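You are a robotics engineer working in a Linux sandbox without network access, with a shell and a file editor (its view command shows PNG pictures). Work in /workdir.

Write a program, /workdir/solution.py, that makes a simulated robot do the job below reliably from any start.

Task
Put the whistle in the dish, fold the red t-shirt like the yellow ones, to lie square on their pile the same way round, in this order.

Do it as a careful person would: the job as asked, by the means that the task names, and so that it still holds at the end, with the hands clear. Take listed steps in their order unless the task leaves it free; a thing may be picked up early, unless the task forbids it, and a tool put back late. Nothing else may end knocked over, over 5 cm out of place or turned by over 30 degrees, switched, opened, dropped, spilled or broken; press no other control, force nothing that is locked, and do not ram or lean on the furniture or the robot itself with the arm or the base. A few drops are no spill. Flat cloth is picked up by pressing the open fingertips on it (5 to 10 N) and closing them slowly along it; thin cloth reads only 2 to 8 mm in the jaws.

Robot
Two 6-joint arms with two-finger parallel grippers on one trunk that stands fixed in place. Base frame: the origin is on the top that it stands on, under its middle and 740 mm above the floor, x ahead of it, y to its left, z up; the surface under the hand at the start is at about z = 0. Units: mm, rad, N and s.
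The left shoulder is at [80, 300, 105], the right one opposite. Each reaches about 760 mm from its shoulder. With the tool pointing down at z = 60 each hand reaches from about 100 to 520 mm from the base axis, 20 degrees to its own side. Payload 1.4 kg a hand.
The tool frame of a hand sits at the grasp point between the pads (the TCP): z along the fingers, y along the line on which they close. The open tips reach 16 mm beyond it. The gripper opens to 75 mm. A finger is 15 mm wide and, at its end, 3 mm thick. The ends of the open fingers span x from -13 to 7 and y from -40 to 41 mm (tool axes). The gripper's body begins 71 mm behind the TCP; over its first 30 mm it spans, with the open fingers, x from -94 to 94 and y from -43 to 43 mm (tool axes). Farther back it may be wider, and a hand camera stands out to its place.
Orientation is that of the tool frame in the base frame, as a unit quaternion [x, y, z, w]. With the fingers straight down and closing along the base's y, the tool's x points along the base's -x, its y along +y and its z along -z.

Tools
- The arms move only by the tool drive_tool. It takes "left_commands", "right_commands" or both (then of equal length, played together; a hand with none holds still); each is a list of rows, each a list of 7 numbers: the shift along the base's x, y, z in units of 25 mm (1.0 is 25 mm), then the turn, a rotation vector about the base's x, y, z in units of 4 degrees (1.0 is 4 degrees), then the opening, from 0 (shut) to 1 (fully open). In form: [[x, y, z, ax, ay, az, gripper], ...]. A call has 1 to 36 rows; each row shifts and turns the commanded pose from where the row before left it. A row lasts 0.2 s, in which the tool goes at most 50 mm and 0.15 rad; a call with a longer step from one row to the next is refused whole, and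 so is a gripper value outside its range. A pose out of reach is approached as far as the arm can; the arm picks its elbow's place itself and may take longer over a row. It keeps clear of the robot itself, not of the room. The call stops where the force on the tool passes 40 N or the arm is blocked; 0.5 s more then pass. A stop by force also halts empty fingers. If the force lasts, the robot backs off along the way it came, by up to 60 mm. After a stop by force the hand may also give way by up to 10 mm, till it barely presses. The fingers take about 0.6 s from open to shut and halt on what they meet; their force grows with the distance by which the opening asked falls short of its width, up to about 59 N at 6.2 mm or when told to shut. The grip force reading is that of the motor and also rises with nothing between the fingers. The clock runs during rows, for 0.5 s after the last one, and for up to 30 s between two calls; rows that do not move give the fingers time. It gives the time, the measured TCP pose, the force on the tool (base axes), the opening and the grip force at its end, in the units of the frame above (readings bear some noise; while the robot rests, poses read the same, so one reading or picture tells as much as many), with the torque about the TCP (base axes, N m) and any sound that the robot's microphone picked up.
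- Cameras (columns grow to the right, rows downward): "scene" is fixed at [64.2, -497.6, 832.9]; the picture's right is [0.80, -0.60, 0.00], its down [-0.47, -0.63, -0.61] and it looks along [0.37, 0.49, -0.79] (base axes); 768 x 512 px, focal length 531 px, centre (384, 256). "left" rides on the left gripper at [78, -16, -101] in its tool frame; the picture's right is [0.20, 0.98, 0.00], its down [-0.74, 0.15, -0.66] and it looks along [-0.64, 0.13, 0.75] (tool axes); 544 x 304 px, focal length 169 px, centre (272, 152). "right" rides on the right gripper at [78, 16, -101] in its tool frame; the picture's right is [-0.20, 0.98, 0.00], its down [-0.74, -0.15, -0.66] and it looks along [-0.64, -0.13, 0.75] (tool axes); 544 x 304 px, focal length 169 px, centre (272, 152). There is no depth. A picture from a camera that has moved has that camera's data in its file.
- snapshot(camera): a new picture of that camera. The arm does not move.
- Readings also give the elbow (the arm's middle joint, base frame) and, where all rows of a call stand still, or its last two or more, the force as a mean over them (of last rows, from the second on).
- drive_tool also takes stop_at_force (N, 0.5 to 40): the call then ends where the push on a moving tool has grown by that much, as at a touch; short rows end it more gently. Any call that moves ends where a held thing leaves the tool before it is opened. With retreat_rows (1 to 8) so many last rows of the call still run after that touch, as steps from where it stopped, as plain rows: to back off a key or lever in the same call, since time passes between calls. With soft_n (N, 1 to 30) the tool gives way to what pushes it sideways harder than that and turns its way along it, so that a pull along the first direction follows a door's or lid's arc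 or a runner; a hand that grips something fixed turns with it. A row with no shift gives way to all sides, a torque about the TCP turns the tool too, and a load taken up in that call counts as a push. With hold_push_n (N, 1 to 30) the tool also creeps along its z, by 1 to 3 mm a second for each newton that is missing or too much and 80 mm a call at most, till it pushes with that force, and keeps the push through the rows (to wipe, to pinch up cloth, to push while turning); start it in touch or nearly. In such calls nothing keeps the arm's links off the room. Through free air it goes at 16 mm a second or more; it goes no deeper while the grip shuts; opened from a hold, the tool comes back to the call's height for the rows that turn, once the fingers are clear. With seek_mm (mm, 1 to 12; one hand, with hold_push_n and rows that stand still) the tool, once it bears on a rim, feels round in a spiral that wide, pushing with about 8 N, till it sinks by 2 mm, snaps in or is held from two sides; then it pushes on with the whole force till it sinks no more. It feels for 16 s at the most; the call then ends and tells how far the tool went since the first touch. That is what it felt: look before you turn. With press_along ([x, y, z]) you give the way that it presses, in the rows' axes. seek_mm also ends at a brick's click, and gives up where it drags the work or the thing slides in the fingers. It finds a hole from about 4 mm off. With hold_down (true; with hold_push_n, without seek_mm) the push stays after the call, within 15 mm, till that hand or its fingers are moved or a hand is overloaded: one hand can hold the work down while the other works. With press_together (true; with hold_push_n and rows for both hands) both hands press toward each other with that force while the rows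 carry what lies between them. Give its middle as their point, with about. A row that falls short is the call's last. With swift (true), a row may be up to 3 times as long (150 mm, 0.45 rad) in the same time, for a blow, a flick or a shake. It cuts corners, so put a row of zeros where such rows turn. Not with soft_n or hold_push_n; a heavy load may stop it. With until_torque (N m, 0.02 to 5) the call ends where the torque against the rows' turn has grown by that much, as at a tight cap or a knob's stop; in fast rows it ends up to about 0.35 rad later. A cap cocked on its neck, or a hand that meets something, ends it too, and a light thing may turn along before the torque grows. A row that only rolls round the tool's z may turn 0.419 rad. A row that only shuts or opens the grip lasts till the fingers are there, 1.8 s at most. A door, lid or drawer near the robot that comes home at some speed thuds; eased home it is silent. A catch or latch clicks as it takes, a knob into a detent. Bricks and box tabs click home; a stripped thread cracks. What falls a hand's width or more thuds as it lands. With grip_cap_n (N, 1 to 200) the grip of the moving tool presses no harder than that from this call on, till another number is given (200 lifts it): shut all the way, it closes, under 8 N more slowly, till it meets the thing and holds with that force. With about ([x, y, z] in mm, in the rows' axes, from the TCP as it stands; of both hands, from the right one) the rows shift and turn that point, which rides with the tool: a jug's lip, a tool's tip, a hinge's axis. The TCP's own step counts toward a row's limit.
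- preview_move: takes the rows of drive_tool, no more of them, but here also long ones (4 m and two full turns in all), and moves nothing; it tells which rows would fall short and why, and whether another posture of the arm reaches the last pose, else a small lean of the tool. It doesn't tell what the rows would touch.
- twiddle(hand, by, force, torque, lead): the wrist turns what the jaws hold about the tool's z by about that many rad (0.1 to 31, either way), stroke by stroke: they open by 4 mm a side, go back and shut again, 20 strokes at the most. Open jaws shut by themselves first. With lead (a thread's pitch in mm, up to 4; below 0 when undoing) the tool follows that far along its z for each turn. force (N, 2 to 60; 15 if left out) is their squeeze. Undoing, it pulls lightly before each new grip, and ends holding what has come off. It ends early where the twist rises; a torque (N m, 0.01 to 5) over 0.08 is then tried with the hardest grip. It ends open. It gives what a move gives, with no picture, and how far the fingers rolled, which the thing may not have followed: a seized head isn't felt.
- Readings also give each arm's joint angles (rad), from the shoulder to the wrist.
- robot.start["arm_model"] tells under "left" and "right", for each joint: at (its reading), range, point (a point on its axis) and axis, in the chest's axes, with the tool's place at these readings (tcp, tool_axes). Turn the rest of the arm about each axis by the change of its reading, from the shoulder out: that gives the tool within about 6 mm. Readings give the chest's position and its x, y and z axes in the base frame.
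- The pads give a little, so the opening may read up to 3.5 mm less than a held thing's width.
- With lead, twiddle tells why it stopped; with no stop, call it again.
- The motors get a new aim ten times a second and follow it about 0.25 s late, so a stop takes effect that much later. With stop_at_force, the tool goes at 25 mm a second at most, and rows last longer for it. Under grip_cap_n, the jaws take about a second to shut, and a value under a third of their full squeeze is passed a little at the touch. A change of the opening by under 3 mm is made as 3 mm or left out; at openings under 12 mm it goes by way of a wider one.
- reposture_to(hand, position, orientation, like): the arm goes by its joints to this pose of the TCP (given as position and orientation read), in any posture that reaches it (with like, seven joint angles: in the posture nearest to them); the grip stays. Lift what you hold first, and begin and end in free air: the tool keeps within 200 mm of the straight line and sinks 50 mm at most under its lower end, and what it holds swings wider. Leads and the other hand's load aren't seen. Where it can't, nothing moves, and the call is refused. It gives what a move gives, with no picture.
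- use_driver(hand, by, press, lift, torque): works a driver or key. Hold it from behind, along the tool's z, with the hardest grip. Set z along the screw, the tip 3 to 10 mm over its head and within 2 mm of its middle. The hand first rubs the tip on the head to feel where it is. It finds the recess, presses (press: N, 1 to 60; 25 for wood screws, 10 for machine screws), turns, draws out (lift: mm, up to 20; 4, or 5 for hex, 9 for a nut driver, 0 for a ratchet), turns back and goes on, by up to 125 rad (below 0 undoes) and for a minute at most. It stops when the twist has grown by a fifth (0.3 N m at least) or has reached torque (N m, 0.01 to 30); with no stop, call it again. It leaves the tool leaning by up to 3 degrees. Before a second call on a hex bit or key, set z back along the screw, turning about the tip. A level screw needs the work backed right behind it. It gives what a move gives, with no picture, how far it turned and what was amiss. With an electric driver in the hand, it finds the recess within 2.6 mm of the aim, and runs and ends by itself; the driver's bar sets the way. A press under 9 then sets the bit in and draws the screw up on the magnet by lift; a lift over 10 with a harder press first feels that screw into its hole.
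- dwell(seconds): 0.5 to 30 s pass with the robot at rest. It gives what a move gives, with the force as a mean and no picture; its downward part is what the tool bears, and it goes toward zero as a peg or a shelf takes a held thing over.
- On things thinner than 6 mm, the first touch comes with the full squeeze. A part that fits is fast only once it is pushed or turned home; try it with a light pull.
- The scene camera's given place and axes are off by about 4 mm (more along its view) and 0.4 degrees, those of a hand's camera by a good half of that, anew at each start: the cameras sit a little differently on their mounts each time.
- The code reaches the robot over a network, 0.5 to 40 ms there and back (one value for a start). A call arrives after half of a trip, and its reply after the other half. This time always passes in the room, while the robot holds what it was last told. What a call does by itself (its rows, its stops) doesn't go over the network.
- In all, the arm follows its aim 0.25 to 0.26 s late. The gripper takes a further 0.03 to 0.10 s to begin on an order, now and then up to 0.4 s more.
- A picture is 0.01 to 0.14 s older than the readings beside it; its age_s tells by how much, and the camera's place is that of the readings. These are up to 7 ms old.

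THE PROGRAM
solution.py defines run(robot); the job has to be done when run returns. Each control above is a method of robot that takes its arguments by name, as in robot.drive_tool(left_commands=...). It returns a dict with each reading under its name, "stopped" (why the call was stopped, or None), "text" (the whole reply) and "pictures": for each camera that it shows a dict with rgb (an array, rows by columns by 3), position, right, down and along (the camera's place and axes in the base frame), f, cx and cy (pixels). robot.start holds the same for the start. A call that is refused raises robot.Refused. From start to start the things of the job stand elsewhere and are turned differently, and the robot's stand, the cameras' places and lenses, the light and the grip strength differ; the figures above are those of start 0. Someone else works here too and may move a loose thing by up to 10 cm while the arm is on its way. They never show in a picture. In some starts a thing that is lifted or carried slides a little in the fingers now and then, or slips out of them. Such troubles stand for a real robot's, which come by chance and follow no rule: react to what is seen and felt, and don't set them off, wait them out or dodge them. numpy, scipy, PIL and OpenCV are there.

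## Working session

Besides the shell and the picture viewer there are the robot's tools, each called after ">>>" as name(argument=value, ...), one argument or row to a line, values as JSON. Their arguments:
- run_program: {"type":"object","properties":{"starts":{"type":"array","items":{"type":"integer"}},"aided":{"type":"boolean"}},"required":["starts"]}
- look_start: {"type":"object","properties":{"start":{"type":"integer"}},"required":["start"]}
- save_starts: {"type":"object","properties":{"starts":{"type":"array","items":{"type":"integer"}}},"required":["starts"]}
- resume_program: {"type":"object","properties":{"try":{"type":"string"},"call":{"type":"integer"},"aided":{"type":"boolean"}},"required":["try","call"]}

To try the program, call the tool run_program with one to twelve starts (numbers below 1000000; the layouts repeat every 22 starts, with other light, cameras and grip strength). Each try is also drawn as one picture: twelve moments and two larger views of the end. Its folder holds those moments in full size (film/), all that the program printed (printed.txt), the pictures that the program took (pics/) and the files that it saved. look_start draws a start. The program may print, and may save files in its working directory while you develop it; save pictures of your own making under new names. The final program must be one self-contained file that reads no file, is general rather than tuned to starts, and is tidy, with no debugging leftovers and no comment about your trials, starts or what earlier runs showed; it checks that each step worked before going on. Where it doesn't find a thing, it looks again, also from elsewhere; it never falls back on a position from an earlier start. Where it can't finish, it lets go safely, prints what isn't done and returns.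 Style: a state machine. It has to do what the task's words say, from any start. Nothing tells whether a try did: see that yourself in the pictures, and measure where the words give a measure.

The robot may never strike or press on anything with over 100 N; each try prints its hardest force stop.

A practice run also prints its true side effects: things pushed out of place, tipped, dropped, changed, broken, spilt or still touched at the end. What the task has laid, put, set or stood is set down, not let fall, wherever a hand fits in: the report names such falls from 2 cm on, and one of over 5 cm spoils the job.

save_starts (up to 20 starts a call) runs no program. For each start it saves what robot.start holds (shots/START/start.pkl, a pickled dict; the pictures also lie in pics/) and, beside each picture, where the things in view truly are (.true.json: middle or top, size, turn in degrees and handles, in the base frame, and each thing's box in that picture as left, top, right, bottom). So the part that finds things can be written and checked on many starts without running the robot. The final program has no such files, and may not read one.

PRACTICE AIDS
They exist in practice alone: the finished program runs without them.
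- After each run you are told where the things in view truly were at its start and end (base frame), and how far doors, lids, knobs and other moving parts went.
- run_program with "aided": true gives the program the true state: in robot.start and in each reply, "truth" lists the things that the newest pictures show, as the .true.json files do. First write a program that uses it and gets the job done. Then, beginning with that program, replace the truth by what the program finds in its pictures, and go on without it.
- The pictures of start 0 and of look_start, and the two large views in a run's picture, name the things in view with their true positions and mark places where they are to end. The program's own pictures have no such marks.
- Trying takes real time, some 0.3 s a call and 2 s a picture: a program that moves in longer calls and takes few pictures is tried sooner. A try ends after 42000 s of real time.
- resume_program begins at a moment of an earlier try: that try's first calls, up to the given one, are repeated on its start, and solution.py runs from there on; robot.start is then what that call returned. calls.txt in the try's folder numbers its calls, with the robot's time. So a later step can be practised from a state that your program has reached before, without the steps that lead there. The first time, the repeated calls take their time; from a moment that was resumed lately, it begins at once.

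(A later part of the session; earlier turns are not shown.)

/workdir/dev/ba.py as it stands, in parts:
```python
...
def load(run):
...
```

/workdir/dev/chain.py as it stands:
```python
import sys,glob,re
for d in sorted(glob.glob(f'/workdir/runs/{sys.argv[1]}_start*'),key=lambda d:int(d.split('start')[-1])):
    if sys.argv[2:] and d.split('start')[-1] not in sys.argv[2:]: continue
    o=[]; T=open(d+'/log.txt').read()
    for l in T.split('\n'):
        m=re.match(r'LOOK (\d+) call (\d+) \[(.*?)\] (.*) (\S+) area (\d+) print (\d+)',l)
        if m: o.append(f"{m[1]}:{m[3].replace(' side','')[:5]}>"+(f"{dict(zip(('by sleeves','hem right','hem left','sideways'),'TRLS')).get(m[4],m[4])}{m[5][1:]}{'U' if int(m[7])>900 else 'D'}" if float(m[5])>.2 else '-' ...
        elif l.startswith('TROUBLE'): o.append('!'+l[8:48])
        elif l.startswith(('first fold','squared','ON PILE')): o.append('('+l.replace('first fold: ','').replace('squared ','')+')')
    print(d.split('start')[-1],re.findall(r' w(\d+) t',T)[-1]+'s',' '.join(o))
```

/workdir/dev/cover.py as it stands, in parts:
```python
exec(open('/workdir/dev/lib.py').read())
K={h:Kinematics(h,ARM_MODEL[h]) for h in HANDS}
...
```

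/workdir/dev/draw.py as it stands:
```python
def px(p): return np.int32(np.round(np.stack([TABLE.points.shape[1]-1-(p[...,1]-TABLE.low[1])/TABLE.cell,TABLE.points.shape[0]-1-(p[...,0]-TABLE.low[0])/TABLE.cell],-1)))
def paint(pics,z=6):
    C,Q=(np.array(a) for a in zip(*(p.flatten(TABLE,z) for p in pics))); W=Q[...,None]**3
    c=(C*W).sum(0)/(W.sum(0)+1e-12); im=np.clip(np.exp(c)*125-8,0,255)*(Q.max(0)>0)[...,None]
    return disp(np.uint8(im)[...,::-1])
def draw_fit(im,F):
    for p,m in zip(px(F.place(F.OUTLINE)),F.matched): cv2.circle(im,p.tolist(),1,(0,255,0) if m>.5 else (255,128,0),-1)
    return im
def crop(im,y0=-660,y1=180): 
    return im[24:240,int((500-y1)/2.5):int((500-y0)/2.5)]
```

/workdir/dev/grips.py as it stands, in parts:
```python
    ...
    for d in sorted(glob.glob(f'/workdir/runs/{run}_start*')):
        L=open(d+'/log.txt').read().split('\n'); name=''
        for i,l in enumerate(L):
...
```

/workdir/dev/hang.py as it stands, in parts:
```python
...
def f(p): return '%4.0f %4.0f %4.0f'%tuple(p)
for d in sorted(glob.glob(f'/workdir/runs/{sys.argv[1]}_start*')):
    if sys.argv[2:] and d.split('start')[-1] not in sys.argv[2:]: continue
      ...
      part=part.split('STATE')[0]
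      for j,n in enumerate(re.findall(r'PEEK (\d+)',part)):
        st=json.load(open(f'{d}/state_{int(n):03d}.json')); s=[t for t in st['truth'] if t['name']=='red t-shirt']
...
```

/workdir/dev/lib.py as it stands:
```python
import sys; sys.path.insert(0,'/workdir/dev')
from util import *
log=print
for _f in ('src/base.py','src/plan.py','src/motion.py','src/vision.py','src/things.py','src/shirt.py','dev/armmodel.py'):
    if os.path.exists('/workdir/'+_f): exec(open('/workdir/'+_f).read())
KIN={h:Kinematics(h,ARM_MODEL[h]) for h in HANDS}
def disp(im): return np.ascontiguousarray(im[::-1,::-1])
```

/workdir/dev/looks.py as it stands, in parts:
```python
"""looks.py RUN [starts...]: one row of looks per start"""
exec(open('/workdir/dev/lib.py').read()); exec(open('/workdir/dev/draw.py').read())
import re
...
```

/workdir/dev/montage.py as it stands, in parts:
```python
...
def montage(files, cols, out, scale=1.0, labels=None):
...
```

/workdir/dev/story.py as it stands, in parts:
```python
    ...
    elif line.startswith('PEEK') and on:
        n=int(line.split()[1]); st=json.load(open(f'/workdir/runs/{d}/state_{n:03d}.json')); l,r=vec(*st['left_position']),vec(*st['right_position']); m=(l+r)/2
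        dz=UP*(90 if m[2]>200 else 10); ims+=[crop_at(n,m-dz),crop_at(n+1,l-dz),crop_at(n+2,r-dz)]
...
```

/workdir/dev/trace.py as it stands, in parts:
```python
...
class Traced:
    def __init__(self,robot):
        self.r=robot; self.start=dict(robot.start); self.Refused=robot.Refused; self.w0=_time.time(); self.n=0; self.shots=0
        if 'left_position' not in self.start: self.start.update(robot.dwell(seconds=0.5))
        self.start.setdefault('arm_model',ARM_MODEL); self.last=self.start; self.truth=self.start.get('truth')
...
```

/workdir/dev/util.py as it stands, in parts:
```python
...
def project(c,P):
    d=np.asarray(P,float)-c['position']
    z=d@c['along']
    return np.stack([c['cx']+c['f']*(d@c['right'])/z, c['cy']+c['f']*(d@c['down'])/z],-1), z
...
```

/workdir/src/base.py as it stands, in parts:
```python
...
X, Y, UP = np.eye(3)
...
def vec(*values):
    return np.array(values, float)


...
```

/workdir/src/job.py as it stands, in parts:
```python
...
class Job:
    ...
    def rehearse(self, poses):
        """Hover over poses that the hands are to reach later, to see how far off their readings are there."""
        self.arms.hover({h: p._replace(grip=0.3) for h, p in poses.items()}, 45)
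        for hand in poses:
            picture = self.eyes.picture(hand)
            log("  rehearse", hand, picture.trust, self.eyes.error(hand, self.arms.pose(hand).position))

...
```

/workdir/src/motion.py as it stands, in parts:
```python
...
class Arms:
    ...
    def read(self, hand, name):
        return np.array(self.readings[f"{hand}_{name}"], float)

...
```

>>> run_program(
  starts=[176,177,178,181,183,185,188,189,190,192,194,197],
  aided=true,
)

```text
start 176: the program ran to its end; ended at 448 s after 314 calls; force stops 0; side effects: none; picture: runs/054_start176/film.png
truly, at the start (base frame, mm): whistle middle [472.0, 152.0, 11.0], turned 66.0 degrees; dish top [505.0, 248.0, 4.0], turned -170.0 degrees; red t-shirt middle [394.0, -366.0, 28.0], its own corners (two of the hem, then the upper outer ends) [[420.0, -312.0, 36.0], [419.0, -369.0, 1.0], [364.0, -412.0, 1.0], [396.0, -258.0, 15.0]], the middle of its top edge [337.0, -343.0, 2.0], 20% lying open; folded yellow t-shirt middle [282.0, 242.0, 39.0], turned 86.0 degrees; folded yellow t-shirt middle [279.0, 248.0, 18.0], turned 86.0 degrees; dish middle [505.0, 248.0, 9.0], turned -170.0 degrees; laundry board middle [281.0, 244.0, 4.0], turned 86.0 degrees
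truly, at the end (base frame, mm): whistle middle [527.0, 230.0, 15.0], turned 13.0 degrees; dish top [507.0, 242.0, 4.0], turned -172.0 degrees; red t-shirt middle [207.0, -195.0, 10.0], its own corners (two of the hem, then the upper outer ends) [[215.0, -17.0, 2.0], [343.0, -24.0, 10.0], [149.0, -95.0, 1.0], [219.0, -347.0, 11.0]], the middle of its top edge [129.0, -340.0, 24.0], 54% lying open
truly, parts that move: bedside lamp switch slides from 0 (shut) to 2 (open) mm: -0 at the start, -0 to -0 on the way, -0 at the end
Not done: the red t-shirt does not lie neatly folded on the pile.

start 177: the program ran to its end; ended at 256 s after 191 calls; force stops 0; side effects: none; picture: runs/054_start177/film.png
truly, at the start (base frame, mm): whistle middle [507.0, 156.0, 11.0], turned 118.0 degrees; dish top [514.0, 308.0, 4.0], turned 95.0 degrees; red t-shirt middle [316.0, -334.0, 28.0], its own corners (two of the hem, then the upper outer ends) [[316.0, -274.0, 36.0], [340.0, -325.0, 1.0], [311.0, -388.0, 1.0], [270.0, -237.0, 15.0]], the middle of its top edge [256.0, -339.0, 2.0], 20% lying open; folded yellow t-shirt middle [280.0, 222.0, 39.0], turned 84.0 degrees; dish middle [514.0, 308.0, 9.0], turned 95.0 degrees; folded yellow t-shirt middle [278.0, 230.0, 18.0], turned 84.0 degrees; laundry board middle [279.0, 224.0, 4.0], turned 84.0 degrees
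truly, at the end (base frame, mm): whistle middle [513.0, 305.0, 15.0], turned 96.0 degrees; dish top [514.0, 308.0, 4.0], turned 95.0 degrees; red t-shirt middle [299.0, 227.0, 62.0], its own corners (two of the hem, then the upper outer ends) [[219.0, 115.0, 21.0], [230.0, 322.0, 50.0], [218.0, 248.0, 55.0], [242.0, 223.0, 57.0]], the middle of its top edge [180.0, 239.0, 51.0], 31% lying open; folded yellow t-shirt middle [280.0, 222.0, 39.0], turned 84.0 degrees
Not done: the red t-shirt does not lie neatly folded on the pile.

start 178: the program ran to its end; ended at 353 s after 242 calls; force stops 0; side effects: none; picture: runs/054_start178/film.png
truly, at the start (base frame, mm): whistle middle [513.0, 158.0, 11.0], turned 81.0 degrees; dish top [521.0, 288.0, 4.0], turned 81.0 degrees; red t-shirt middle [371.0, -285.0, 28.0], its own corners (two of the hem, then the upper outer ends) [[361.0, -226.0, 36.0], [393.0, -272.0, 1.0], [374.0, -339.0, 1.0], [310.0, -196.0, 15.0]], the middle of its top edge [312.0, -300.0, 2.0], 20% lying open; folded yellow t-shirt middle [292.0, 261.0, 39.0], turned 83.0 degrees; folded yellow t-shirt middle [290.0, 271.0, 18.0], turned 82.0 degrees; laundry board middle [291.0, 263.0, 4.0], turned 82.0 degrees; dish middle [521.0, 288.0, 9.0], turned 81.0 degrees
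truly, at the end (base frame, mm): whistle middle [524.0, 286.0, 15.0], turned 84.0 degrees; dish top [523.0, 288.0, 4.0], turned 81.0 degrees; red t-shirt middle [238.0, -82.0, 13.0], its own corners (two of the hem, then the upper outer ends) [[230.0, -220.0, 9.0], [329.0, -210.0, 2.0], [167.0, -79.0, 11.0], [274.0, -57.0, 7.0]], the middle of its top edge [208.0, -166.0, 2.0], 31% lying open; folded yellow t-shirt middle [292.0, 261.0, 39.0], turned 83.0 degrees
truly, parts that move: bedside lamp switch slides from 0 (shut) to 2 (open) mm: -0 at the start, -0 to -0 on the way, -0 at the end
Not done: the red t-shirt does not lie neatly folded on the pile.

start 181: the program ran to its end; ended at 371 s after 291 calls; force stops 0; side effects: none; picture: runs/054_start181/film.png
truly, at the start (base frame, mm): whistle middle [491.0, 132.0, 11.0], turned 98.0 degrees; dish top [517.0, 302.0, 4.0], turned 66.0 degrees; red t-shirt middle [437.0, -344.0, 28.0], its own corners (two of the hem, then the upper outer ends) [[448.0, -285.0, 36.0], [462.0, -340.0, 1.0], [420.0, -396.0, 1.0], [411.0, -239.0, 15.0]], the middle of its top edge [377.0, -337.0, 2.0], 20% lying open; folded yellow t-shirt middle [291.0, 261.0, 39.0], turned 90.0 degrees; folded yellow t-shirt middle [288.0, 264.0, 18.0], turned 89.0 degrees; laundry board middle [290.0, 262.0, 4.0], turned 90.0 degrees; dish middle [517.0, 302.0, 9.0], turned 66.0 degrees
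truly, at the end (base frame, mm): whistle middle [516.0, 303.0, 15.0], turned 62.0 degrees; dish top [517.0, 302.0, 4.0], turned 66.0 degrees; red t-shirt middle [297.0, 246.0, 60.0], its own corners (two of the hem, then the upper outer ends) [[239.0, 153.0, 10.0], [242.0, 366.0, 50.0], [228.0, 278.0, 59.0], [219.0, 162.0, 39.0]], the middle of its top edge [201.0, 277.0, 52.0], 32% lying open; folded yellow t-shirt middle [291.0, 261.0, 39.0], turned 90.0 degrees
truly, parts that move: bedside lamp switch slides from 0 (shut) to 2 (open) mm: -0 at the start, -0 to -0 on the way, -0 at the end
Not done: the red t-shirt does not lie neatly folded on the pile.

start 183: the program ran to its end; ended at 368 s after 286 calls; force stops 0; side effects: none; picture: runs/054_start183/film.png
truly, at the start (base frame, mm): whistle middle [497.0, 100.0, 11.0], turned 84.0 degrees; dish top [506.0, 302.0, 4.0], turned 89.0 degrees; red t-shirt middle [384.0, -338.0, 28.0], its own corners (two of the hem, then the upper outer ends) [[385.0, -278.0, 36.0], [409.0, -330.0, 1.0], [377.0, -392.0, 1.0], [341.0, -240.0, 15.0]], the middle of its top edge [324.0, -342.0, 2.0], 20% lying open; folded yellow t-shirt middle [293.0, 225.0, 39.0], turned 89.0 degrees; dish middle [506.0, 302.0, 9.0], turned 89.0 degrees; folded yellow t-shirt middle [290.0, 230.0, 18.0], turned 88.0 degrees; laundry board middle [292.0, 227.0, 4.0], turned 88.0 degrees
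truly, at the end (base frame, mm): whistle middle [507.0, 303.0, 15.0], turned 85.0 degrees; dish top [503.0, 303.0, 4.0], turned 89.0 degrees; red t-shirt middle [308.0, 218.0, 61.0], its own corners (two of the hem, then the upper outer ends) [[236.0, 107.0, 26.0], [233.0, 334.0, 27.0], [229.0, 220.0, 58.0], [256.0, 195.0, 57.0]], the middle of its top edge [191.0, 222.0, 51.0], 33% lying open; folded yellow t-shirt middle [293.0, 225.0, 39.0], turned 89.0 degrees
truly, parts that move: bedside lamp switch slides from 0 (shut) to 2 (open) mm: -0 at the start, -0 to -0 on the way, -0 at the end
Not done: the red t-shirt does not lie neatly folded on the pile.

start 185: the program ran to its end; ended at 422 s after 295 calls; force stops 0; side effects: none; picture: runs/054_start185/film.png
truly, at the start (base frame, mm): whistle middle [445.0, 59.0, 11.0], turned 94.0 degrees; dish top [462.0, 223.0, 4.0], turned 87.0 degrees; red t-shirt middle [304.0, -411.0, 28.0], its own corners (two of the hem, then the upper outer ends) [[321.0, -353.0, 36.0], [330.0, -409.0, 1.0], [283.0, -461.0, 1.0], [288.0, -304.0, 15.0]], the middle of its top edge [245.0, -398.0, 2.0], 20% lying open; dish middle [462.0, 223.0, 9.0], turned 87.0 degrees; folded yellow t-shirt middle [255.0, 109.0, 39.0], turned 84.0 degrees; folded yellow t-shirt middle [253.0, 117.0, 18.0], turned 83.0 degrees; laundry board middle [254.0, 111.0, 4.0], turned 83.0 degrees
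truly, at the end (base frame, mm): whistle middle [465.0, 219.0, 15.0], turned 87.0 degrees; dish top [462.0, 223.0, 4.0], turned 87.0 degrees; red t-shirt middle [277.0, 106.0, 59.0], its own corners (two of the hem, then the upper outer ends) [[175.0, -28.0, 5.0], [218.0, 204.0, 51.0], [237.0, 85.0, 55.0], [250.0, 124.0, 62.0]], the middle of its top edge [172.0, 118.0, 53.0], 31% lying open
truly, parts that move: bedside lamp switch slides from 0 (shut) to 2 (open) mm: -0 at the start, -0 to -0 on the way, -0 at the end
Not done: the red t-shirt does not lie neatly folded on the pile.

start 188: the program ran to its end; ended at 368 s after 250 calls; force stops 0; side effects: none; picture: runs/054_start188/film.png
truly, at the start (base frame, mm): whistle middle [523.0, 129.0, 11.0], turned 111.0 degrees; dish top [512.0, 253.0, 4.0], turned -5.0 degrees; red t-shirt middle [373.0, -298.0, 28.0], its own corners (two of the hem, then the upper outer ends) [[383.0, -239.0, 36.0], [398.0, -294.0, 1.0], [357.0, -350.0, 1.0], [345.0, -194.0, 15.0]], the middle of its top edge [312.0, -292.0, 2.0], 20% lying open; folded yellow t-shirt middle [288.0, 210.0, 39.0], turned 96.0 degrees; folded yellow t-shirt middle [283.0, 209.0, 18.0], turned 95.0 degrees; dish middle [512.0, 253.0, 9.0], turned -5.0 degrees; laundry board middle [287.0, 212.0, 4.0], turned 96.0 degrees
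truly, at the end (base frame, mm): whistle middle [522.0, 252.0, 15.0], turned 176.0 degrees; dish top [513.0, 256.0, 4.0], turned -5.0 degrees; red t-shirt middle [256.0, -187.0, 7.0], its own corners (two of the hem, then the upper outer ends) [[300.0, 30.0, 2.0], [156.0, 12.0, 38.0], [297.0, -275.0, 11.0], [455.0, -270.0, 12.0]], the middle of its top edge [226.0, -383.0, 2.0], 64% lying open; folded yellow t-shirt middle [288.0, 210.0, 39.0], turned 96.0 degrees
truly, parts that move: bedside lamp switch slides from 0 (shut) to 2 (open) mm: -0 at the start, -0 to -0 on the way, -0 at the end
Not done: the red t-shirt does not lie neatly folded on the pile.

start 189: the program ran to its end; ended at 357 s after 263 calls; force stops 0; side effects: none; picture: runs/054_start189/film.png
truly, at the start (base frame, mm): whistle middle [522.0, 154.0, 11.0], turned 64.0 degrees; dish top [533.0, 294.0, 4.0], turned 86.0 degrees; red t-shirt middle [383.0, -329.0, 28.0], its own corners (two of the hem, then the upper outer ends) [[389.0, -269.0, 36.0], [408.0, -323.0, 1.0], [371.0, -382.0, 1.0], [349.0, -227.0, 15.0]], the middle of its top edge [322.0, -327.0, 2.0], 20% lying open; folded yellow t-shirt middle [309.0, 186.0, 39.0], turned 95.0 degrees; folded yellow t-shirt middle [303.0, 185.0, 18.0], turned 94.0 degrees; dish middle [533.0, 294.0, 9.0], turned 86.0 degrees; laundry board middle [308.0, 187.0, 4.0], turned 95.0 degrees
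truly, at the end (base frame, mm): whistle middle [529.0, 292.0, 15.0], turned 81.0 degrees; dish top [533.0, 294.0, 4.0], turned 86.0 degrees; red t-shirt middle [288.0, 175.0, 63.0], its own corners (two of the hem, then the upper outer ends) [[220.0, 65.0, 23.0], [262.0, 255.0, 52.0], [217.0, 136.0, 55.0], [250.0, 191.0, 77.0]], the middle of its top edge [187.0, 162.0, 29.0], 27% lying open; folded yellow t-shirt middle [310.0, 186.0, 39.0], turned 95.0 degrees; folded yellow t-shirt middle [304.0, 185.0, 18.0], turned 94.0 degrees
truly, parts that move: bedside lamp switch slides from 0 (shut) to 2 (open) mm: -0 at the start, -0 to -0 on the way, -0 at the end
Not done: the red t-shirt does not lie neatly folded on the pile.

start 190: the program ran to its end; ended at 463 s after 328 calls; force stops 0; side effects: none; picture: runs/054_start190/film.png
truly, at the start (base frame, mm): whistle middle [481.0, 145.0, 11.0], turned 117.0 degrees; dish top [509.0, 265.0, 4.0], turned 18.0 degrees; red t-shirt middle [352.0, -320.0, 28.0], its own corners (two of the hem, then the upper outer ends) [[348.0, -260.0, 36.0], [375.0, -310.0, 1.0], [348.0, -374.0, 1.0], [301.0, -225.0, 15.0]], the middle of its top edge [292.0, -328.0, 2.0], 20% lying open; folded yellow t-shirt middle [292.0, 208.0, 39.0], turned 87.0 degrees; dish middle [509.0, 265.0, 9.0], turned 18.0 degrees; folded yellow t-shirt middle [289.0, 214.0, 18.0], turned 86.0 degrees; laundry board middle [291.0, 210.0, 4.0], turned 86.0 degrees
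truly, at the end (base frame, mm): whistle middle [514.0, 265.0, 15.0], turned -161.0 degrees; dish top [510.0, 262.0, 4.0], turned 18.0 degrees; red t-shirt middle [315.0, 208.0, 60.0], its own corners (two of the hem, then the upper outer ends) [[252.0, 96.0, 2.0], [265.0, 322.0, 32.0], [218.0, 213.0, 55.0], [264.0, 178.0, 56.0]], the middle of its top edge [196.0, 223.0, 52.0], 33% lying open; folded yellow t-shirt middle [292.0, 208.0, 39.0], turned 87.0 degrees
truly, parts that move: bedside lamp switch slides from 0 (shut) to 2 (open) mm: -0 at the start, -0 to -0 on the way, -0 at the end
Not done: the red t-shirt does not lie neatly folded on the pile.

start 192: the program ran to its end; ended at 344 s after 263 calls; force stops 0; side effects: none; picture: runs/054_start192/film.png
truly, at the start (base frame, mm): whistle middle [514.0, 116.0, 11.0], turned 83.0 degrees; dish top [521.0, 293.0, 4.0], turned 102.0 degrees; red t-shirt middle [303.0, -384.0, 28.0], its own corners (two of the hem, then the upper outer ends) [[305.0, -324.0, 36.0], [328.0, -376.0, 1.0], [295.0, -438.0, 1.0], [262.0, -285.0, 15.0]], the middle of its top edge [243.0, -386.0, 2.0], 20% lying open; folded yellow t-shirt middle [296.0, 243.0, 39.0], turned 89.0 degrees; folded yellow t-shirt middle [293.0, 247.0, 18.0], turned 88.0 degrees; laundry board middle [295.0, 244.0, 4.0], turned 88.0 degrees; dish middle [521.0, 293.0, 9.0], turned 102.0 degrees
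truly, at the end (base frame, mm): whistle middle [523.0, 292.0, 15.0], turned 100.0 degrees; dish top [519.0, 292.0, 4.0], turned 102.0 degrees; red t-shirt middle [320.0, 242.0, 63.0], its own corners (two of the hem, then the upper outer ends) [[239.0, 195.0, 55.0], [242.0, 349.0, 54.0], [244.0, 216.0, 60.0], [293.0, 275.0, 59.0]], the middle of its top edge [199.0, 233.0, 51.0], 29% lying open; folded yellow t-shirt middle [296.0, 243.0, 39.0], turned 89.0 degrees
truly, parts that move: bedside lamp switch slides from 0 (shut) to 2 (open) mm: -0 at the start, -0 to -0 on the way, -0 at the end
Not done: the red t-shirt does not lie neatly folded on the pile.

start 194: the program ran to its end; ended at 314 s after 230 calls; force stops 0; side effects: none; picture: runs/054_start194/film.png
truly, at the start (base frame, mm): whistle middle [518.0, 153.0, 11.0], turned 118.0 degrees; dish top [495.0, 270.0, 4.0], turned -95.0 degrees; red t-shirt middle [360.0, -314.0, 28.0], its own corners (two of the hem, then the upper outer ends) [[355.0, -254.0, 36.0], [383.0, -303.0, 1.0], [358.0, -369.0, 1.0], [307.0, -220.0, 15.0]], the middle of its top edge [300.0, -323.0, 2.0], 20% lying open; folded yellow t-shirt middle [302.0, 257.0, 39.0], turned 91.0 degrees; folded yellow t-shirt middle [299.0, 261.0, 18.0], turned 90.0 degrees; dish middle [495.0, 270.0, 9.0], turned -95.0 degrees; laundry board middle [301.0, 259.0, 4.0], turned 90.0 degrees
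truly, at the end (base frame, mm): whistle middle [500.0, 270.0, 15.0], turned 87.0 degrees; dish top [495.0, 270.0, 4.0], turned -95.0 degrees; red t-shirt middle [319.0, 260.0, 62.0], its own corners (two of the hem, then the upper outer ends) [[236.0, 183.0, 59.0], [232.0, 361.0, 53.0], [251.0, 227.0, 58.0], [284.0, 275.0, 66.0]], the middle of its top edge [204.0, 252.0, 51.0], 29% lying open; folded yellow t-shirt middle [302.0, 257.0, 39.0], turned 91.0 degrees
truly, parts that move: bedside lamp switch slides from 0 (shut) to 2 (open) mm: -0 at the start, -0 to -0 on the way, -0 at the end
Not done: the red t-shirt does not lie neatly folded on the pile.

start 197: the program ran to its end; ended at 334 s after 248 calls; force stops 0; side effects: none; picture: runs/054_start197/film.png
truly, at the start (base frame, mm): whistle middle [483.0, 165.0, 11.0], turned 97.0 degrees; dish top [510.0, 302.0, 4.0], turned 168.0 degrees; red t-shirt middle [359.0, -272.0, 28.0], its own corners (two of the hem, then the upper outer ends) [[376.0, -214.0, 36.0], [385.0, -271.0, 1.0], [338.0, -322.0, 1.0], [343.0, -165.0, 15.0]], the middle of its top edge [300.0, -259.0, 2.0], 20% lying open; folded yellow t-shirt middle [292.0, 282.0, 39.0], turned 92.0 degrees; folded yellow t-shirt middle [286.0, 284.0, 18.0], turned 91.0 degrees; laundry board middle [291.0, 284.0, 4.0], turned 92.0 degrees; dish middle [510.0, 302.0, 9.0], turned 168.0 degrees
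truly, at the end (base frame, mm): whistle middle [514.0, 300.0, 15.0], turned -13.0 degrees; dish top [510.0, 302.0, 4.0], turned 168.0 degrees; red t-shirt middle [319.0, 273.0, 64.0], its own corners (two of the hem, then the upper outer ends) [[238.0, 205.0, 51.0], [257.0, 358.0, 60.0], [263.0, 254.0, 59.0], [285.0, 283.0, 70.0]], the middle of its top edge [192.0, 276.0, 51.0], 29% lying open; folded yellow t-shirt middle [292.0, 282.0, 39.0], turned 92.0 degrees
truly, parts that move: bedside lamp switch slides from 0 (shut) to 2 (open) mm: -0 at the start, -0 to -0 on the way, -0 at the end
```

```bash
cd /workdir && python3 dev/chain.py 054 | sed 's/(ON PILE.*//' | cut -c1-420; python3 dev/hang.py 054 | sed 's/| S.*| c/| c/' ; R=70 SC=2.0 COLS=6 python3 dev/late.py 054 'half|stack'
```

```text
176 3171s !the whistle is not in the jaws @ 1:>- 2:drag>- 3:ends>L.27D !a hand is empty @grasp>take>check_hold 4:ends>L.38D 5:drag>- 6:ends>R.85D 7:sleev>T.78D 8:diago>L.75D 9:side>S.89U 10:first>S.79D (<266,-232 85d 425x235> [14.00,95] 0.95) (collar 76 hem 210 105256) !a hand is empty @turn_over>grasp>take>ch 11:first>S.78D (<268,-233 85d 423x237> [16.41,86] 0.95) (collar 75 hem 208 104675) 12:secon>S.22D (<244,-231
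177 2540s 1:>- 2:drag>- 3:ends>L.80D 4:side>S.89U 5:first>S.86D (<271,-224 86d 428x279> [14.68,59] 0.93) (collar 96 hem 261 117012) 6:secon>- (<228,-215 82d 436x188> [9.75,4.45] 0.96) (<228,-215 82d 436x188> [9.75,4.45] 0.96) 7:half>- (<237,-79 85d 214x199> [9.67,2.82] 0.97) 
178 3085s 1:>- 2:drag>- 3:drag>- 4:drag>- 5:drag>- 6:ends>S.59D 7:side>S.53U 8:diago>L.82D 9:side>S.74U 10:diago>L.86D 11:side>S.83U 12:first>S.88D (<271,-229 85d 417x255> [17.83,85] 0.97) (collar 87 hem 258 111900) 13:secon>- (<229,-224 90d 423x180> [12.74,7.90] 0.97) (<229,-224 90d 423x180> [12.74,7.90] 0.97) 14:half>- (<235,-115 101d 222x222> [9.94,12.86] 0.91)
181 3166s 1:>- 2:drag>- 3:ends>- 4:drag>- 5:ends>R.86D 6:sleev>T.85D 7:diago>L.74D 8:side>S.84U 9:first>S.85D (<283,-239 83d 420x244> [13.10,74] 0.96) (collar 68 hem 246 105856) 10:secon>- (<239,-230 86d 425x176> [10.48,2.31] 0.97) (<239,-230 86d 425x176> [10.48,2.31] 0.97) 11:half>- (<244,-64 84d 219x192> [9.34,1.83] 0.96) 
183 3056s 1:>- 2:drag>- 3:ends>L.34U 4:drag>- 5:ends>R.88D 6:sleev>T.84D 7:diago>L.73D 8:side>S.81U 9:first>S.83D (<274,-231 90d 408x268> [27,60] 0.93) (collar 88 hem 238 110506) 10:secon>- (<239,-224 83d 429x189> [11.42,3.02] 0.96) (<239,-224 83d 429x189> [11.42,3.02] 0.96) 11:half>- (<247,-71 84d 228x206> [9.31,3.26] 0.96) 
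185 3651s 1:>- 2:drag>L.24U 3:ends>L.54D 4:side>R.30U 5:drag>- 6:ends>- 7:drag>- 8:ends>R.84D 9:sleev>T.86D 10:diago>L.70D 11:side>S.89U 12:first>S.79D (<273,-259 87d 421x252> [12.67,87] 0.93) (collar 99 hem 210 108069) 13:secon>- (<240,-255 81d 423x191> [15.76,3.68] 0.95) (<240,-255 81d 423x191> [15.76,3.68] 0.95) !stopped in row 5 (right hand): the arm w 14:secon>- (<222,-148 83d 199x216> [21,19.35] 0.95) 
188 2981s 1:>- 2:drag>- 3:drag>- 4:drag>- 5:ends>L.23D 6:sleev>- !a hand is empty @grasp>take>check_hold 7:sleev>- 8:drag>- 9:ends>L.79U 10:side>S.85D 11:side>S.82U 12:first>S.45D (<269,-232 86d 401x230> [37,72] 0.93) (collar 75 hem 210 95450) 13:side>S.57U 14:diago>L.79D 15:side>S.80U
189 3388s 1:>- 2:drag>- 3:drag>- 4:ends>R.69U 5:sleev>T.78D 6:diago>L.70D 7:side>S.82D 8:side>S.85D 9:first>S.88D (<277,-227 85d 425x259> [14.35,85] 0.96) (collar 99 hem 241 114750) 10:secon>- (<245,-224 83d 430x187> [9.14,4.61] 0.97) (<245,-224 83d 430x187> [9.14,4.61] 0.97) 11:half>- (<253,-80 87d 216x202> [6.80,4.11] 0.96) !a hand fell short of its goal @move>play 12:half>- 
190 3642s 1:>- 2:drag>- 3:drag>- 4:ends>- 5:sleev>S.39U 6:diago>S.40D 7:drag>- 8:ends>- 9:sleev>R.51D 10:drag>- 11:drag>- 12:ends>L.56D 13:side>S.80U 14:first>S.90D (<286,-218 88d 409x271> [21,65] 0.96) (collar 82 hem 262 113569) 15:secon>- (<235,-211 90d 424x171> [12,7.00] 0.97) (<235,-211 90d 424x171> [12,7.00] 0.97) 16:half>- (<227,-79 88d 230x204> [9.91,3.83] 0.95) 
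192 2991s 1:>- 2:drag>L.26U 3:drag>- 4:ends>R.83U 5:sleev>T.82D 6:diago>L.79D 7:side>S.87D 8:side>S.87D 9:first>S.88D (<275,-236 86d 426x256> [15.99,69] 0.96) (collar 86 hem 250 112550) 10:secon>- (<230,-229 86d 434x166> [8.69,2.64] 0.97) (<230,-229 86d 434x166> [8.69,2.64] 0.97) 11:half>- (<232,-72 85d 216x178> [16.58,1.82] 0.97) 
194 2763s 1:>- 2:drag>- 3:drag>- 4:ends>L.40D 5:drag>- 6:ends>L.90D 7:side>S.78U 8:first>S.83D (<278,-220 90d 421x256> [17,77] 0.95) (collar 78 hem 236 111175) 9:secon>- (<238,-218 86d 426x173> [8.23,2.93] 0.97) (<238,-218 86d 426x173> [8.23,2.93] 0.97) 10:half>- (<244,-74 90d 208x193> [9.50,2.00] 0.95) 
197 3147s 1:>- 2:drag>R.25D 3:ends>L.26D 4:drag>- 5:ends>L.80U 6:side>S.85D 7:side>S.83D 8:first>S.87D (<275,-244 84d 417x257> [12.48,76] 0.96) (collar 94 hem 252 110044) 9:secon>- (<240,-237 85d 419x180> [12.28,2.86] 0.97) (<240,-237 85d 419x180> [12.28,2.86] 0.97) 10:half>- (<244,-76 85d 209x195> [6.41,2.31] 0.96) 
054_start177
  0 l    0   72   11 r   -0  -72   10 | N  178   64    2 | Hl  136  121   20 Hr  181    3   16 | c   69   30   11 top 37.0
  1 l  -75   66  295 r  -90  -51  290 | N -105   78   98 | Hl  -42  115  136 Hr  -63  -50   81 | c  -70   31  205 top 323.0
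  2 l   99   64   69 r   93  -50   76 | N  -91   51   52 | Hl  -28   85   51 Hr  -73  -81   57 | c   25   17   64 top 90.0
  3 l  -82   63  279 r  -89  -54  310 | N -105   41   87 | Hl  -53  100  109 Hr  -73  -85  105 | c  -77   17  199 top 308.0
  4 l   78   63   70 r  112  -52   77 | N -101    7   51 | Hl  -59   93   50 Hr  -49 -115   23 | c   17    7   63 top 90.0
054_start181
  0 l   -0   66   11 r    0  -66    5 | N  186   15    2 | Hl  165   50    7 Hr  179  -38   20 | c   71    4   11 top 38.0
  1 l  -80   66  301 r  -88  -79  301 | N -122   33   86 | Hl  -63   96  124 Hr  -67 -118   99 | c  -83   -1  201 top 319.0
  2 l  104   64   70 r   99  -80   70 | N -106   43   51 | Hl  -30   98   54 Hr  -71  -95   15 | c   10   -3   64 top 89.0
  3 l  -85   64  284 r  -88  -77  316 | N  -88   20   70 | Hl  -62   95  110 Hr  -94 -135  115 | c  -84   -9  198 top 328.0
  4 l   86   65   70 r  113  -79   72 | N  -95   21   51 | Hl  -47  106   72 Hr  -54 -117    2 | c    5  -14   61 top 94.0
  5 l  -84   62  280 r  -86  -77  323 | N  -77   16   72 | Hl  -50   91  106 Hr  -88 -137  121 | c  -83  -12  198 top 336.0
  6 l   80   62   70 r  121  -76   71 | N  -90   16   52 | Hl  -48  105   53 Hr  -52 -108   10 | c    7  -15   61 top 96.0
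054_start183
  0 l   -0   60   10 r    0  -60    6 | N  192   14    2 | Hl  183   72   10 Hr  172  -50   12 | c   75    5   10 top 36.0
  1 l  -80   62  307 r  -89  -67  305 | N  -85   24   98 | Hl  -47  110  138 Hr -108  -57  119 | c  -84   13  219 top 325.0
  2 l  106   54   67 r   97  -74   74 | N -103   32   51 | Hl  -23  107   17 Hr  -75  -97   43 | c   20    3   61 top 91.0
  3 l  -84   62  298 r  -90  -68  317 | N  -85   -5   98 | Hl  -74  110  123 Hr -103  -89  130 | c  -88    0  217 top 333.0
  4 l   91   55   70 r  109  -72   73 | N -102   -3   51 | Hl  -61  109   28 Hr  -57 -114   28 | c   15   -5   62 top 92.0
054_start185
  0 l    0   73   19 r   -0  -73   13 | N  180   32    2 | Hl  150   86   33 Hr  214  -38   14 | c   78   10   11 top 39.0
  1 l  -96   81  284 r -111  -43  284 | N  -85   72  112 | Hl    3   91  132 Hr -103  -75   55 | c  -80   20  208 top 326.0
  2 l   99   69   68 r   92  -45   71 | N  -68   38   53 | Hl  -24   94   38 Hr  -93 -108   46 | c   30   10   60 top 85.0
  3 l  -99   78  276 r -111  -45  304 | N  -97   40  109 | Hl  -23   92  114 Hr  -95 -127   89 | c  -91    9  210 top 312.0
  4 l   78   68   72 r  105  -44   72 | N  -83    0   54 | Hl  -47   91   51 Hr  -65 -142    7 | c   22   -1   60 top 90.0
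054_start189
  0 l   -0   65   13 r    0  -65    9 | N  172   53    2 | Hl  149  109   17 Hr  177  -10    9 | c   64   17   11 top 45.0
  1 l -100   76  294 r -105  -52  289 | N -113   45   83 | Hl  -60   86  121 Hr  -92  -49   90 | c -100   19  204 top 305.0
  2 l   98   59   72 r   88  -61   74 | N  -94   39   51 | Hl  -27   81   51 Hr  -96  -72   57 | c   18    8   65 top 95.0
  3 l -102   69  271 r -106  -53  307 | N -119    0   83 | Hl  -70   88  103 Hr -104 -106  111 | c -103    2  201 top 312.0
054_start190
  0 l    0   66   10 r    0  -66    8 | N  196   33    2 | Hl  124  121    2 Hr  175  -40   11 | c   74   13   11 top 35.0
  1 l  -82   77  309 r  -89  -52  305 | N -101   28   84 | Hl  -87  121  151 Hr  -78  -77  121 | c  -80   16  213 top 320.0
  2 l  106   62   68 r  101  -59   71 | N -102   26   51 | Hl   -6  117   25 Hr  -42 -105   22 | c   30    7   61 top 93.0
  3 l  -87   74  300 r  -90  -55  317 | N  -96    7   87 | Hl  -90  121  140 Hr  -97 -112  134 | c  -86    8  213 top 320.0
  4 l   94   64   70 r  111  -61   73 | N  -99   12   52 | Hl  -33  112   34 Hr  -33 -116    2 | c   22    2   61 top 88.0
054_start192
  0 l    0   58   10 r   -0  -58   12 | N  174   30    2 | Hl  157   50    5 Hr  170  -26   11 | c   65    7   12 top 38.0
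  1 l  -84   62  304 r  -85  -66  295 | N  -93   40   98 | Hl  -39  109  146 Hr  -68  -18  114 | c  -79   18  217 top 322.0
  2 l  105   63   68 r  103  -64   74 | N  -91   30   51 | Hl  -17   96   47 Hr  -65  -23   59 | c   30    9   66 top 90.0
  3 l  -89   59  292 r  -86  -70  311 | N -100   -2   98 | Hl  -54  105  128 Hr  -72  -47  120 | c  -86    2  216 top 325.0
  4 l   91   63   71 r  113  -63   74 | N  -97  -12   51 | Hl  -56  104   56 Hr  -56  -49   56 | c   25   -2   64 top 92.0
054_start194
  0 l    0   63   11 r   -0  -63   10 | N  173   13    2 | Hl  171   51    6 Hr  155  -47   14 | c   61    4   12 top 44.0
  1 l  -91   65  288 r  -97  -63  290 | N -114   31   93 | Hl  -72  108  114 Hr  -92  -36  113 | c  -91   17  209 top 313.0
  2 l   96   63   68 r   94  -66   70 | N  -94   35   53 | Hl  -64  106   31 Hr  -73  -41   65 | c   22   16   61 top 90.0
  3 l  -95   62  278 r  -99  -66  307 | N -124    3   97 | Hl  -77  101   99 Hr -102  -61  124 | c  -96    5  211 top 327.0
  4 l   80   62   70 r  105  -66   72 | N  -98   -3   51 | Hl  -66  105   55 Hr  -67  -72   58 | c   17    2   62 top 88.0
054_start197
  0 l    0   60   10 r   -0  -60   10 | N  167   13    2 | Hl  158   58   12 Hr  149  -51   21 | c   53    2   11 top 35.0
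  1 l  -87   62  287 r  -95  -76  286 | N -120   16   92 | Hl  -61   86  121 Hr  -91  -43  126 | c  -92    3  217 top 316.0
  2 l   97   55   67 r   86  -81   73 | N  -91   33   51 | Hl  -19   86   62 Hr  -63  -43   54 | c   29   -1   65 top 95.0
  3 l  -89   63  279 r  -95  -76  297 | N -104    8   96 | Hl  -34   86  121 Hr  -95  -57  132 | c  -89    1  217 top 323.0
  4 l   80   56   70 r   98  -81   72 | N -101   -1   51 | Hl  -30   77   61 Hr  -57  -75   51 | c   25  -11   65 top 97.0
```

View /workdir/dev/m0.png

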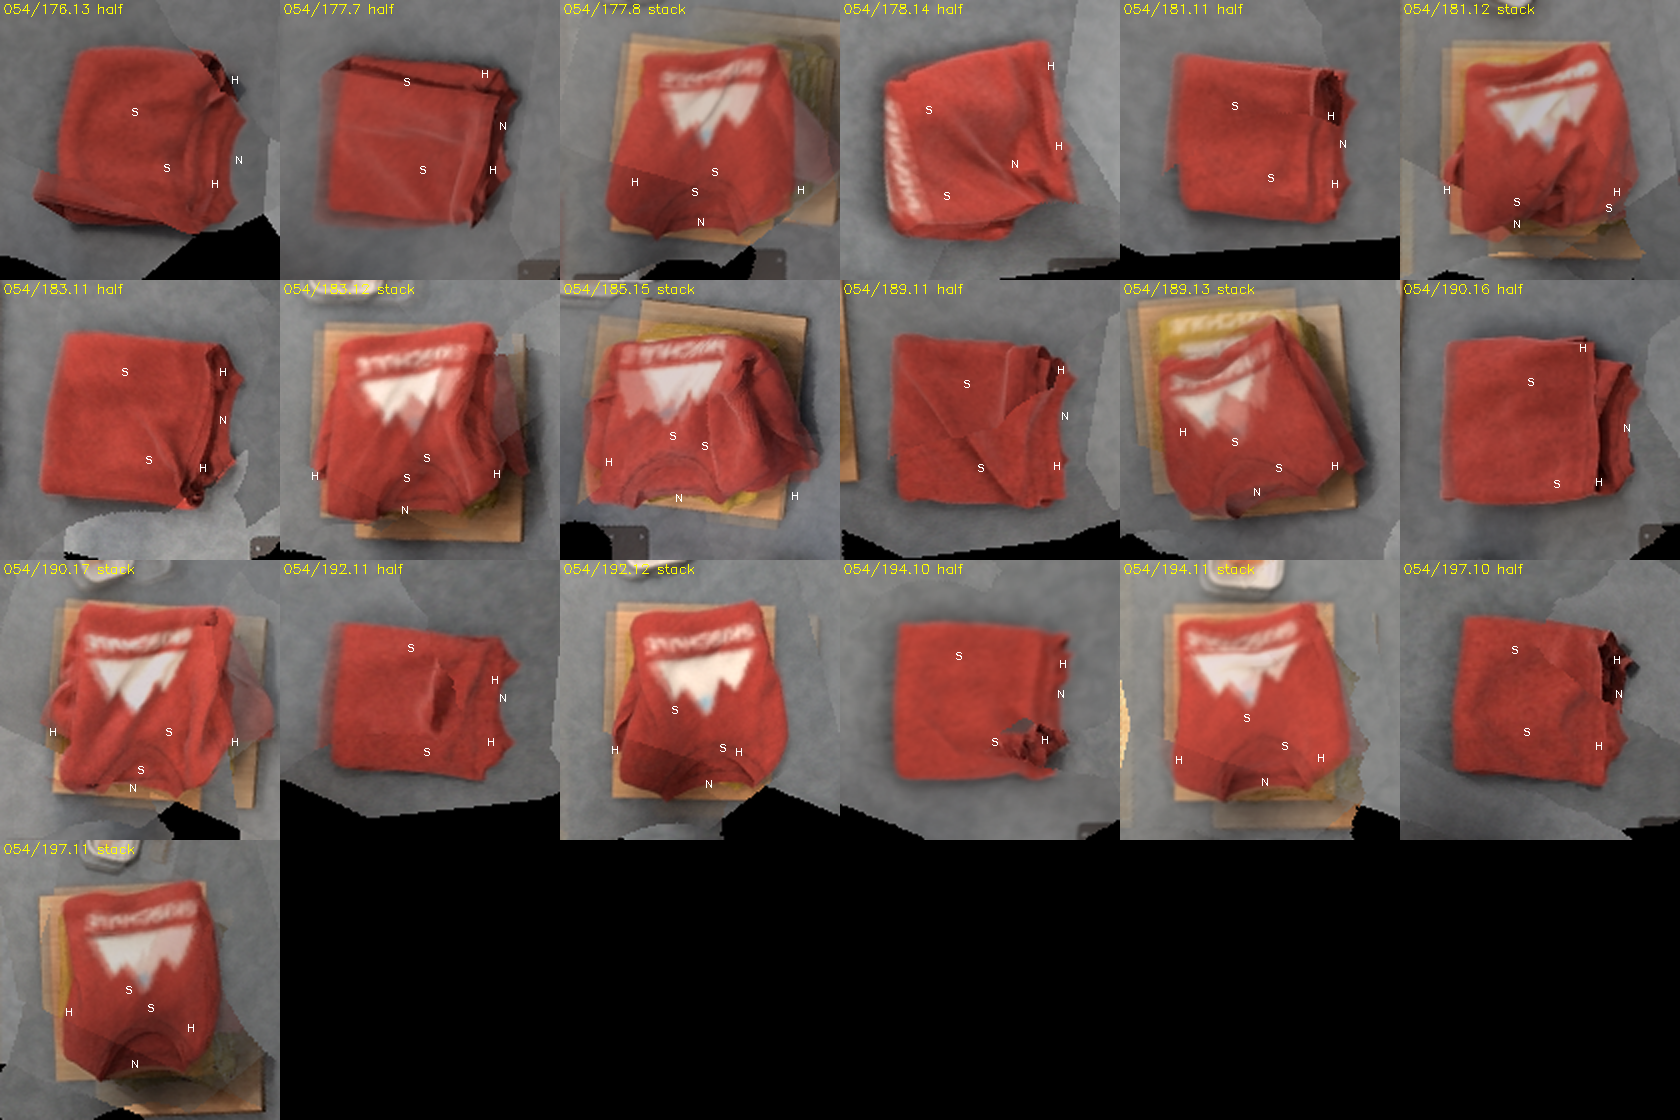

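```bash
cd /workdir && cat > dev/peeks.py <<'EOF'
"""peeks.py RUN state which cams [starts]: crops of the peeks (which: 0,1,2; cams: s,l,r)"""
exec(open('/workdir/dev/lib.py').read()); exec(open('/workdir/dev/draw.py').read())
import re
S=int(os.environ.get('SIZE',400)); MM=float(os.environ.get('MM',170)); ims=[]
for d in sorted(glob.glob(f'/workdir/runs/{sys.argv[1]}_start*')):
    if sys.argv[5:] and d.split('start')[-1] not in sys.argv[5:]: continue
    parts=open(d+'/log.txt').read().split('STATE '+sys.argv[2])
    if len(parts)<2: continue
    ns=re.findall(r'PEEK (\d+)',parts[int(os.environ.get('N',1))].split('STATE')[0])
    for j in map(int,sys.argv[3].split(',')):
        if j>=len(ns): continue
        P=pickle.load(open(f'{d}/peek_{int(ns[j]):03d}.pkl','rb')); l,r=vec(*P['readings']['left_position']),vec(*P['readings']['right_position'])
        for cam in sys.argv[4].split(','):
            c=P['pics'][dict(s='scene',l='left',r='right')[cam]]; c={k:np.array(v) if isinstance(v,list) else v for k,v in c.items()}; rgb=cv2.imdecode(c['rgb'],1)[...,::-1]
            if cam=='s':
                m=(l+r)/2; m=m-UP*100 if m[2]>200 else m-(X*90 if m[1]>90 else Y*80*(sys.argv[2]=='stack')); uv,z=project(c,m); k=int(MM*c['f']/z); h,w=rgb.shape[:2]; u,v=np.clip(uv.astype(int),k,(w-k,h-k))
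                im=cv2.resize(rgb[v-k:v+k,u-k:u+k],(S,S),interpolation=cv2.INTER_CUBIC)
            else: im=cv2.resize(np.pad(rgb[:,52:492],((68,68),(0,0),(0,0))),(S,S),interpolation=cv2.INTER_CUBIC)
            cv2.putText(im,f"{d[-3:]} {j}{cam}",(3,14),0,.5,(0,255,255),1); ims.append(im)
montage(ims,int(os.environ.get('COLS',4)),'/workdir/dev/m0.png')
EOF
COLS=4 python3 dev/peeks.py 054 stack 1,2 s 177 181 183 192 194 197
```

```text
(no output)
```

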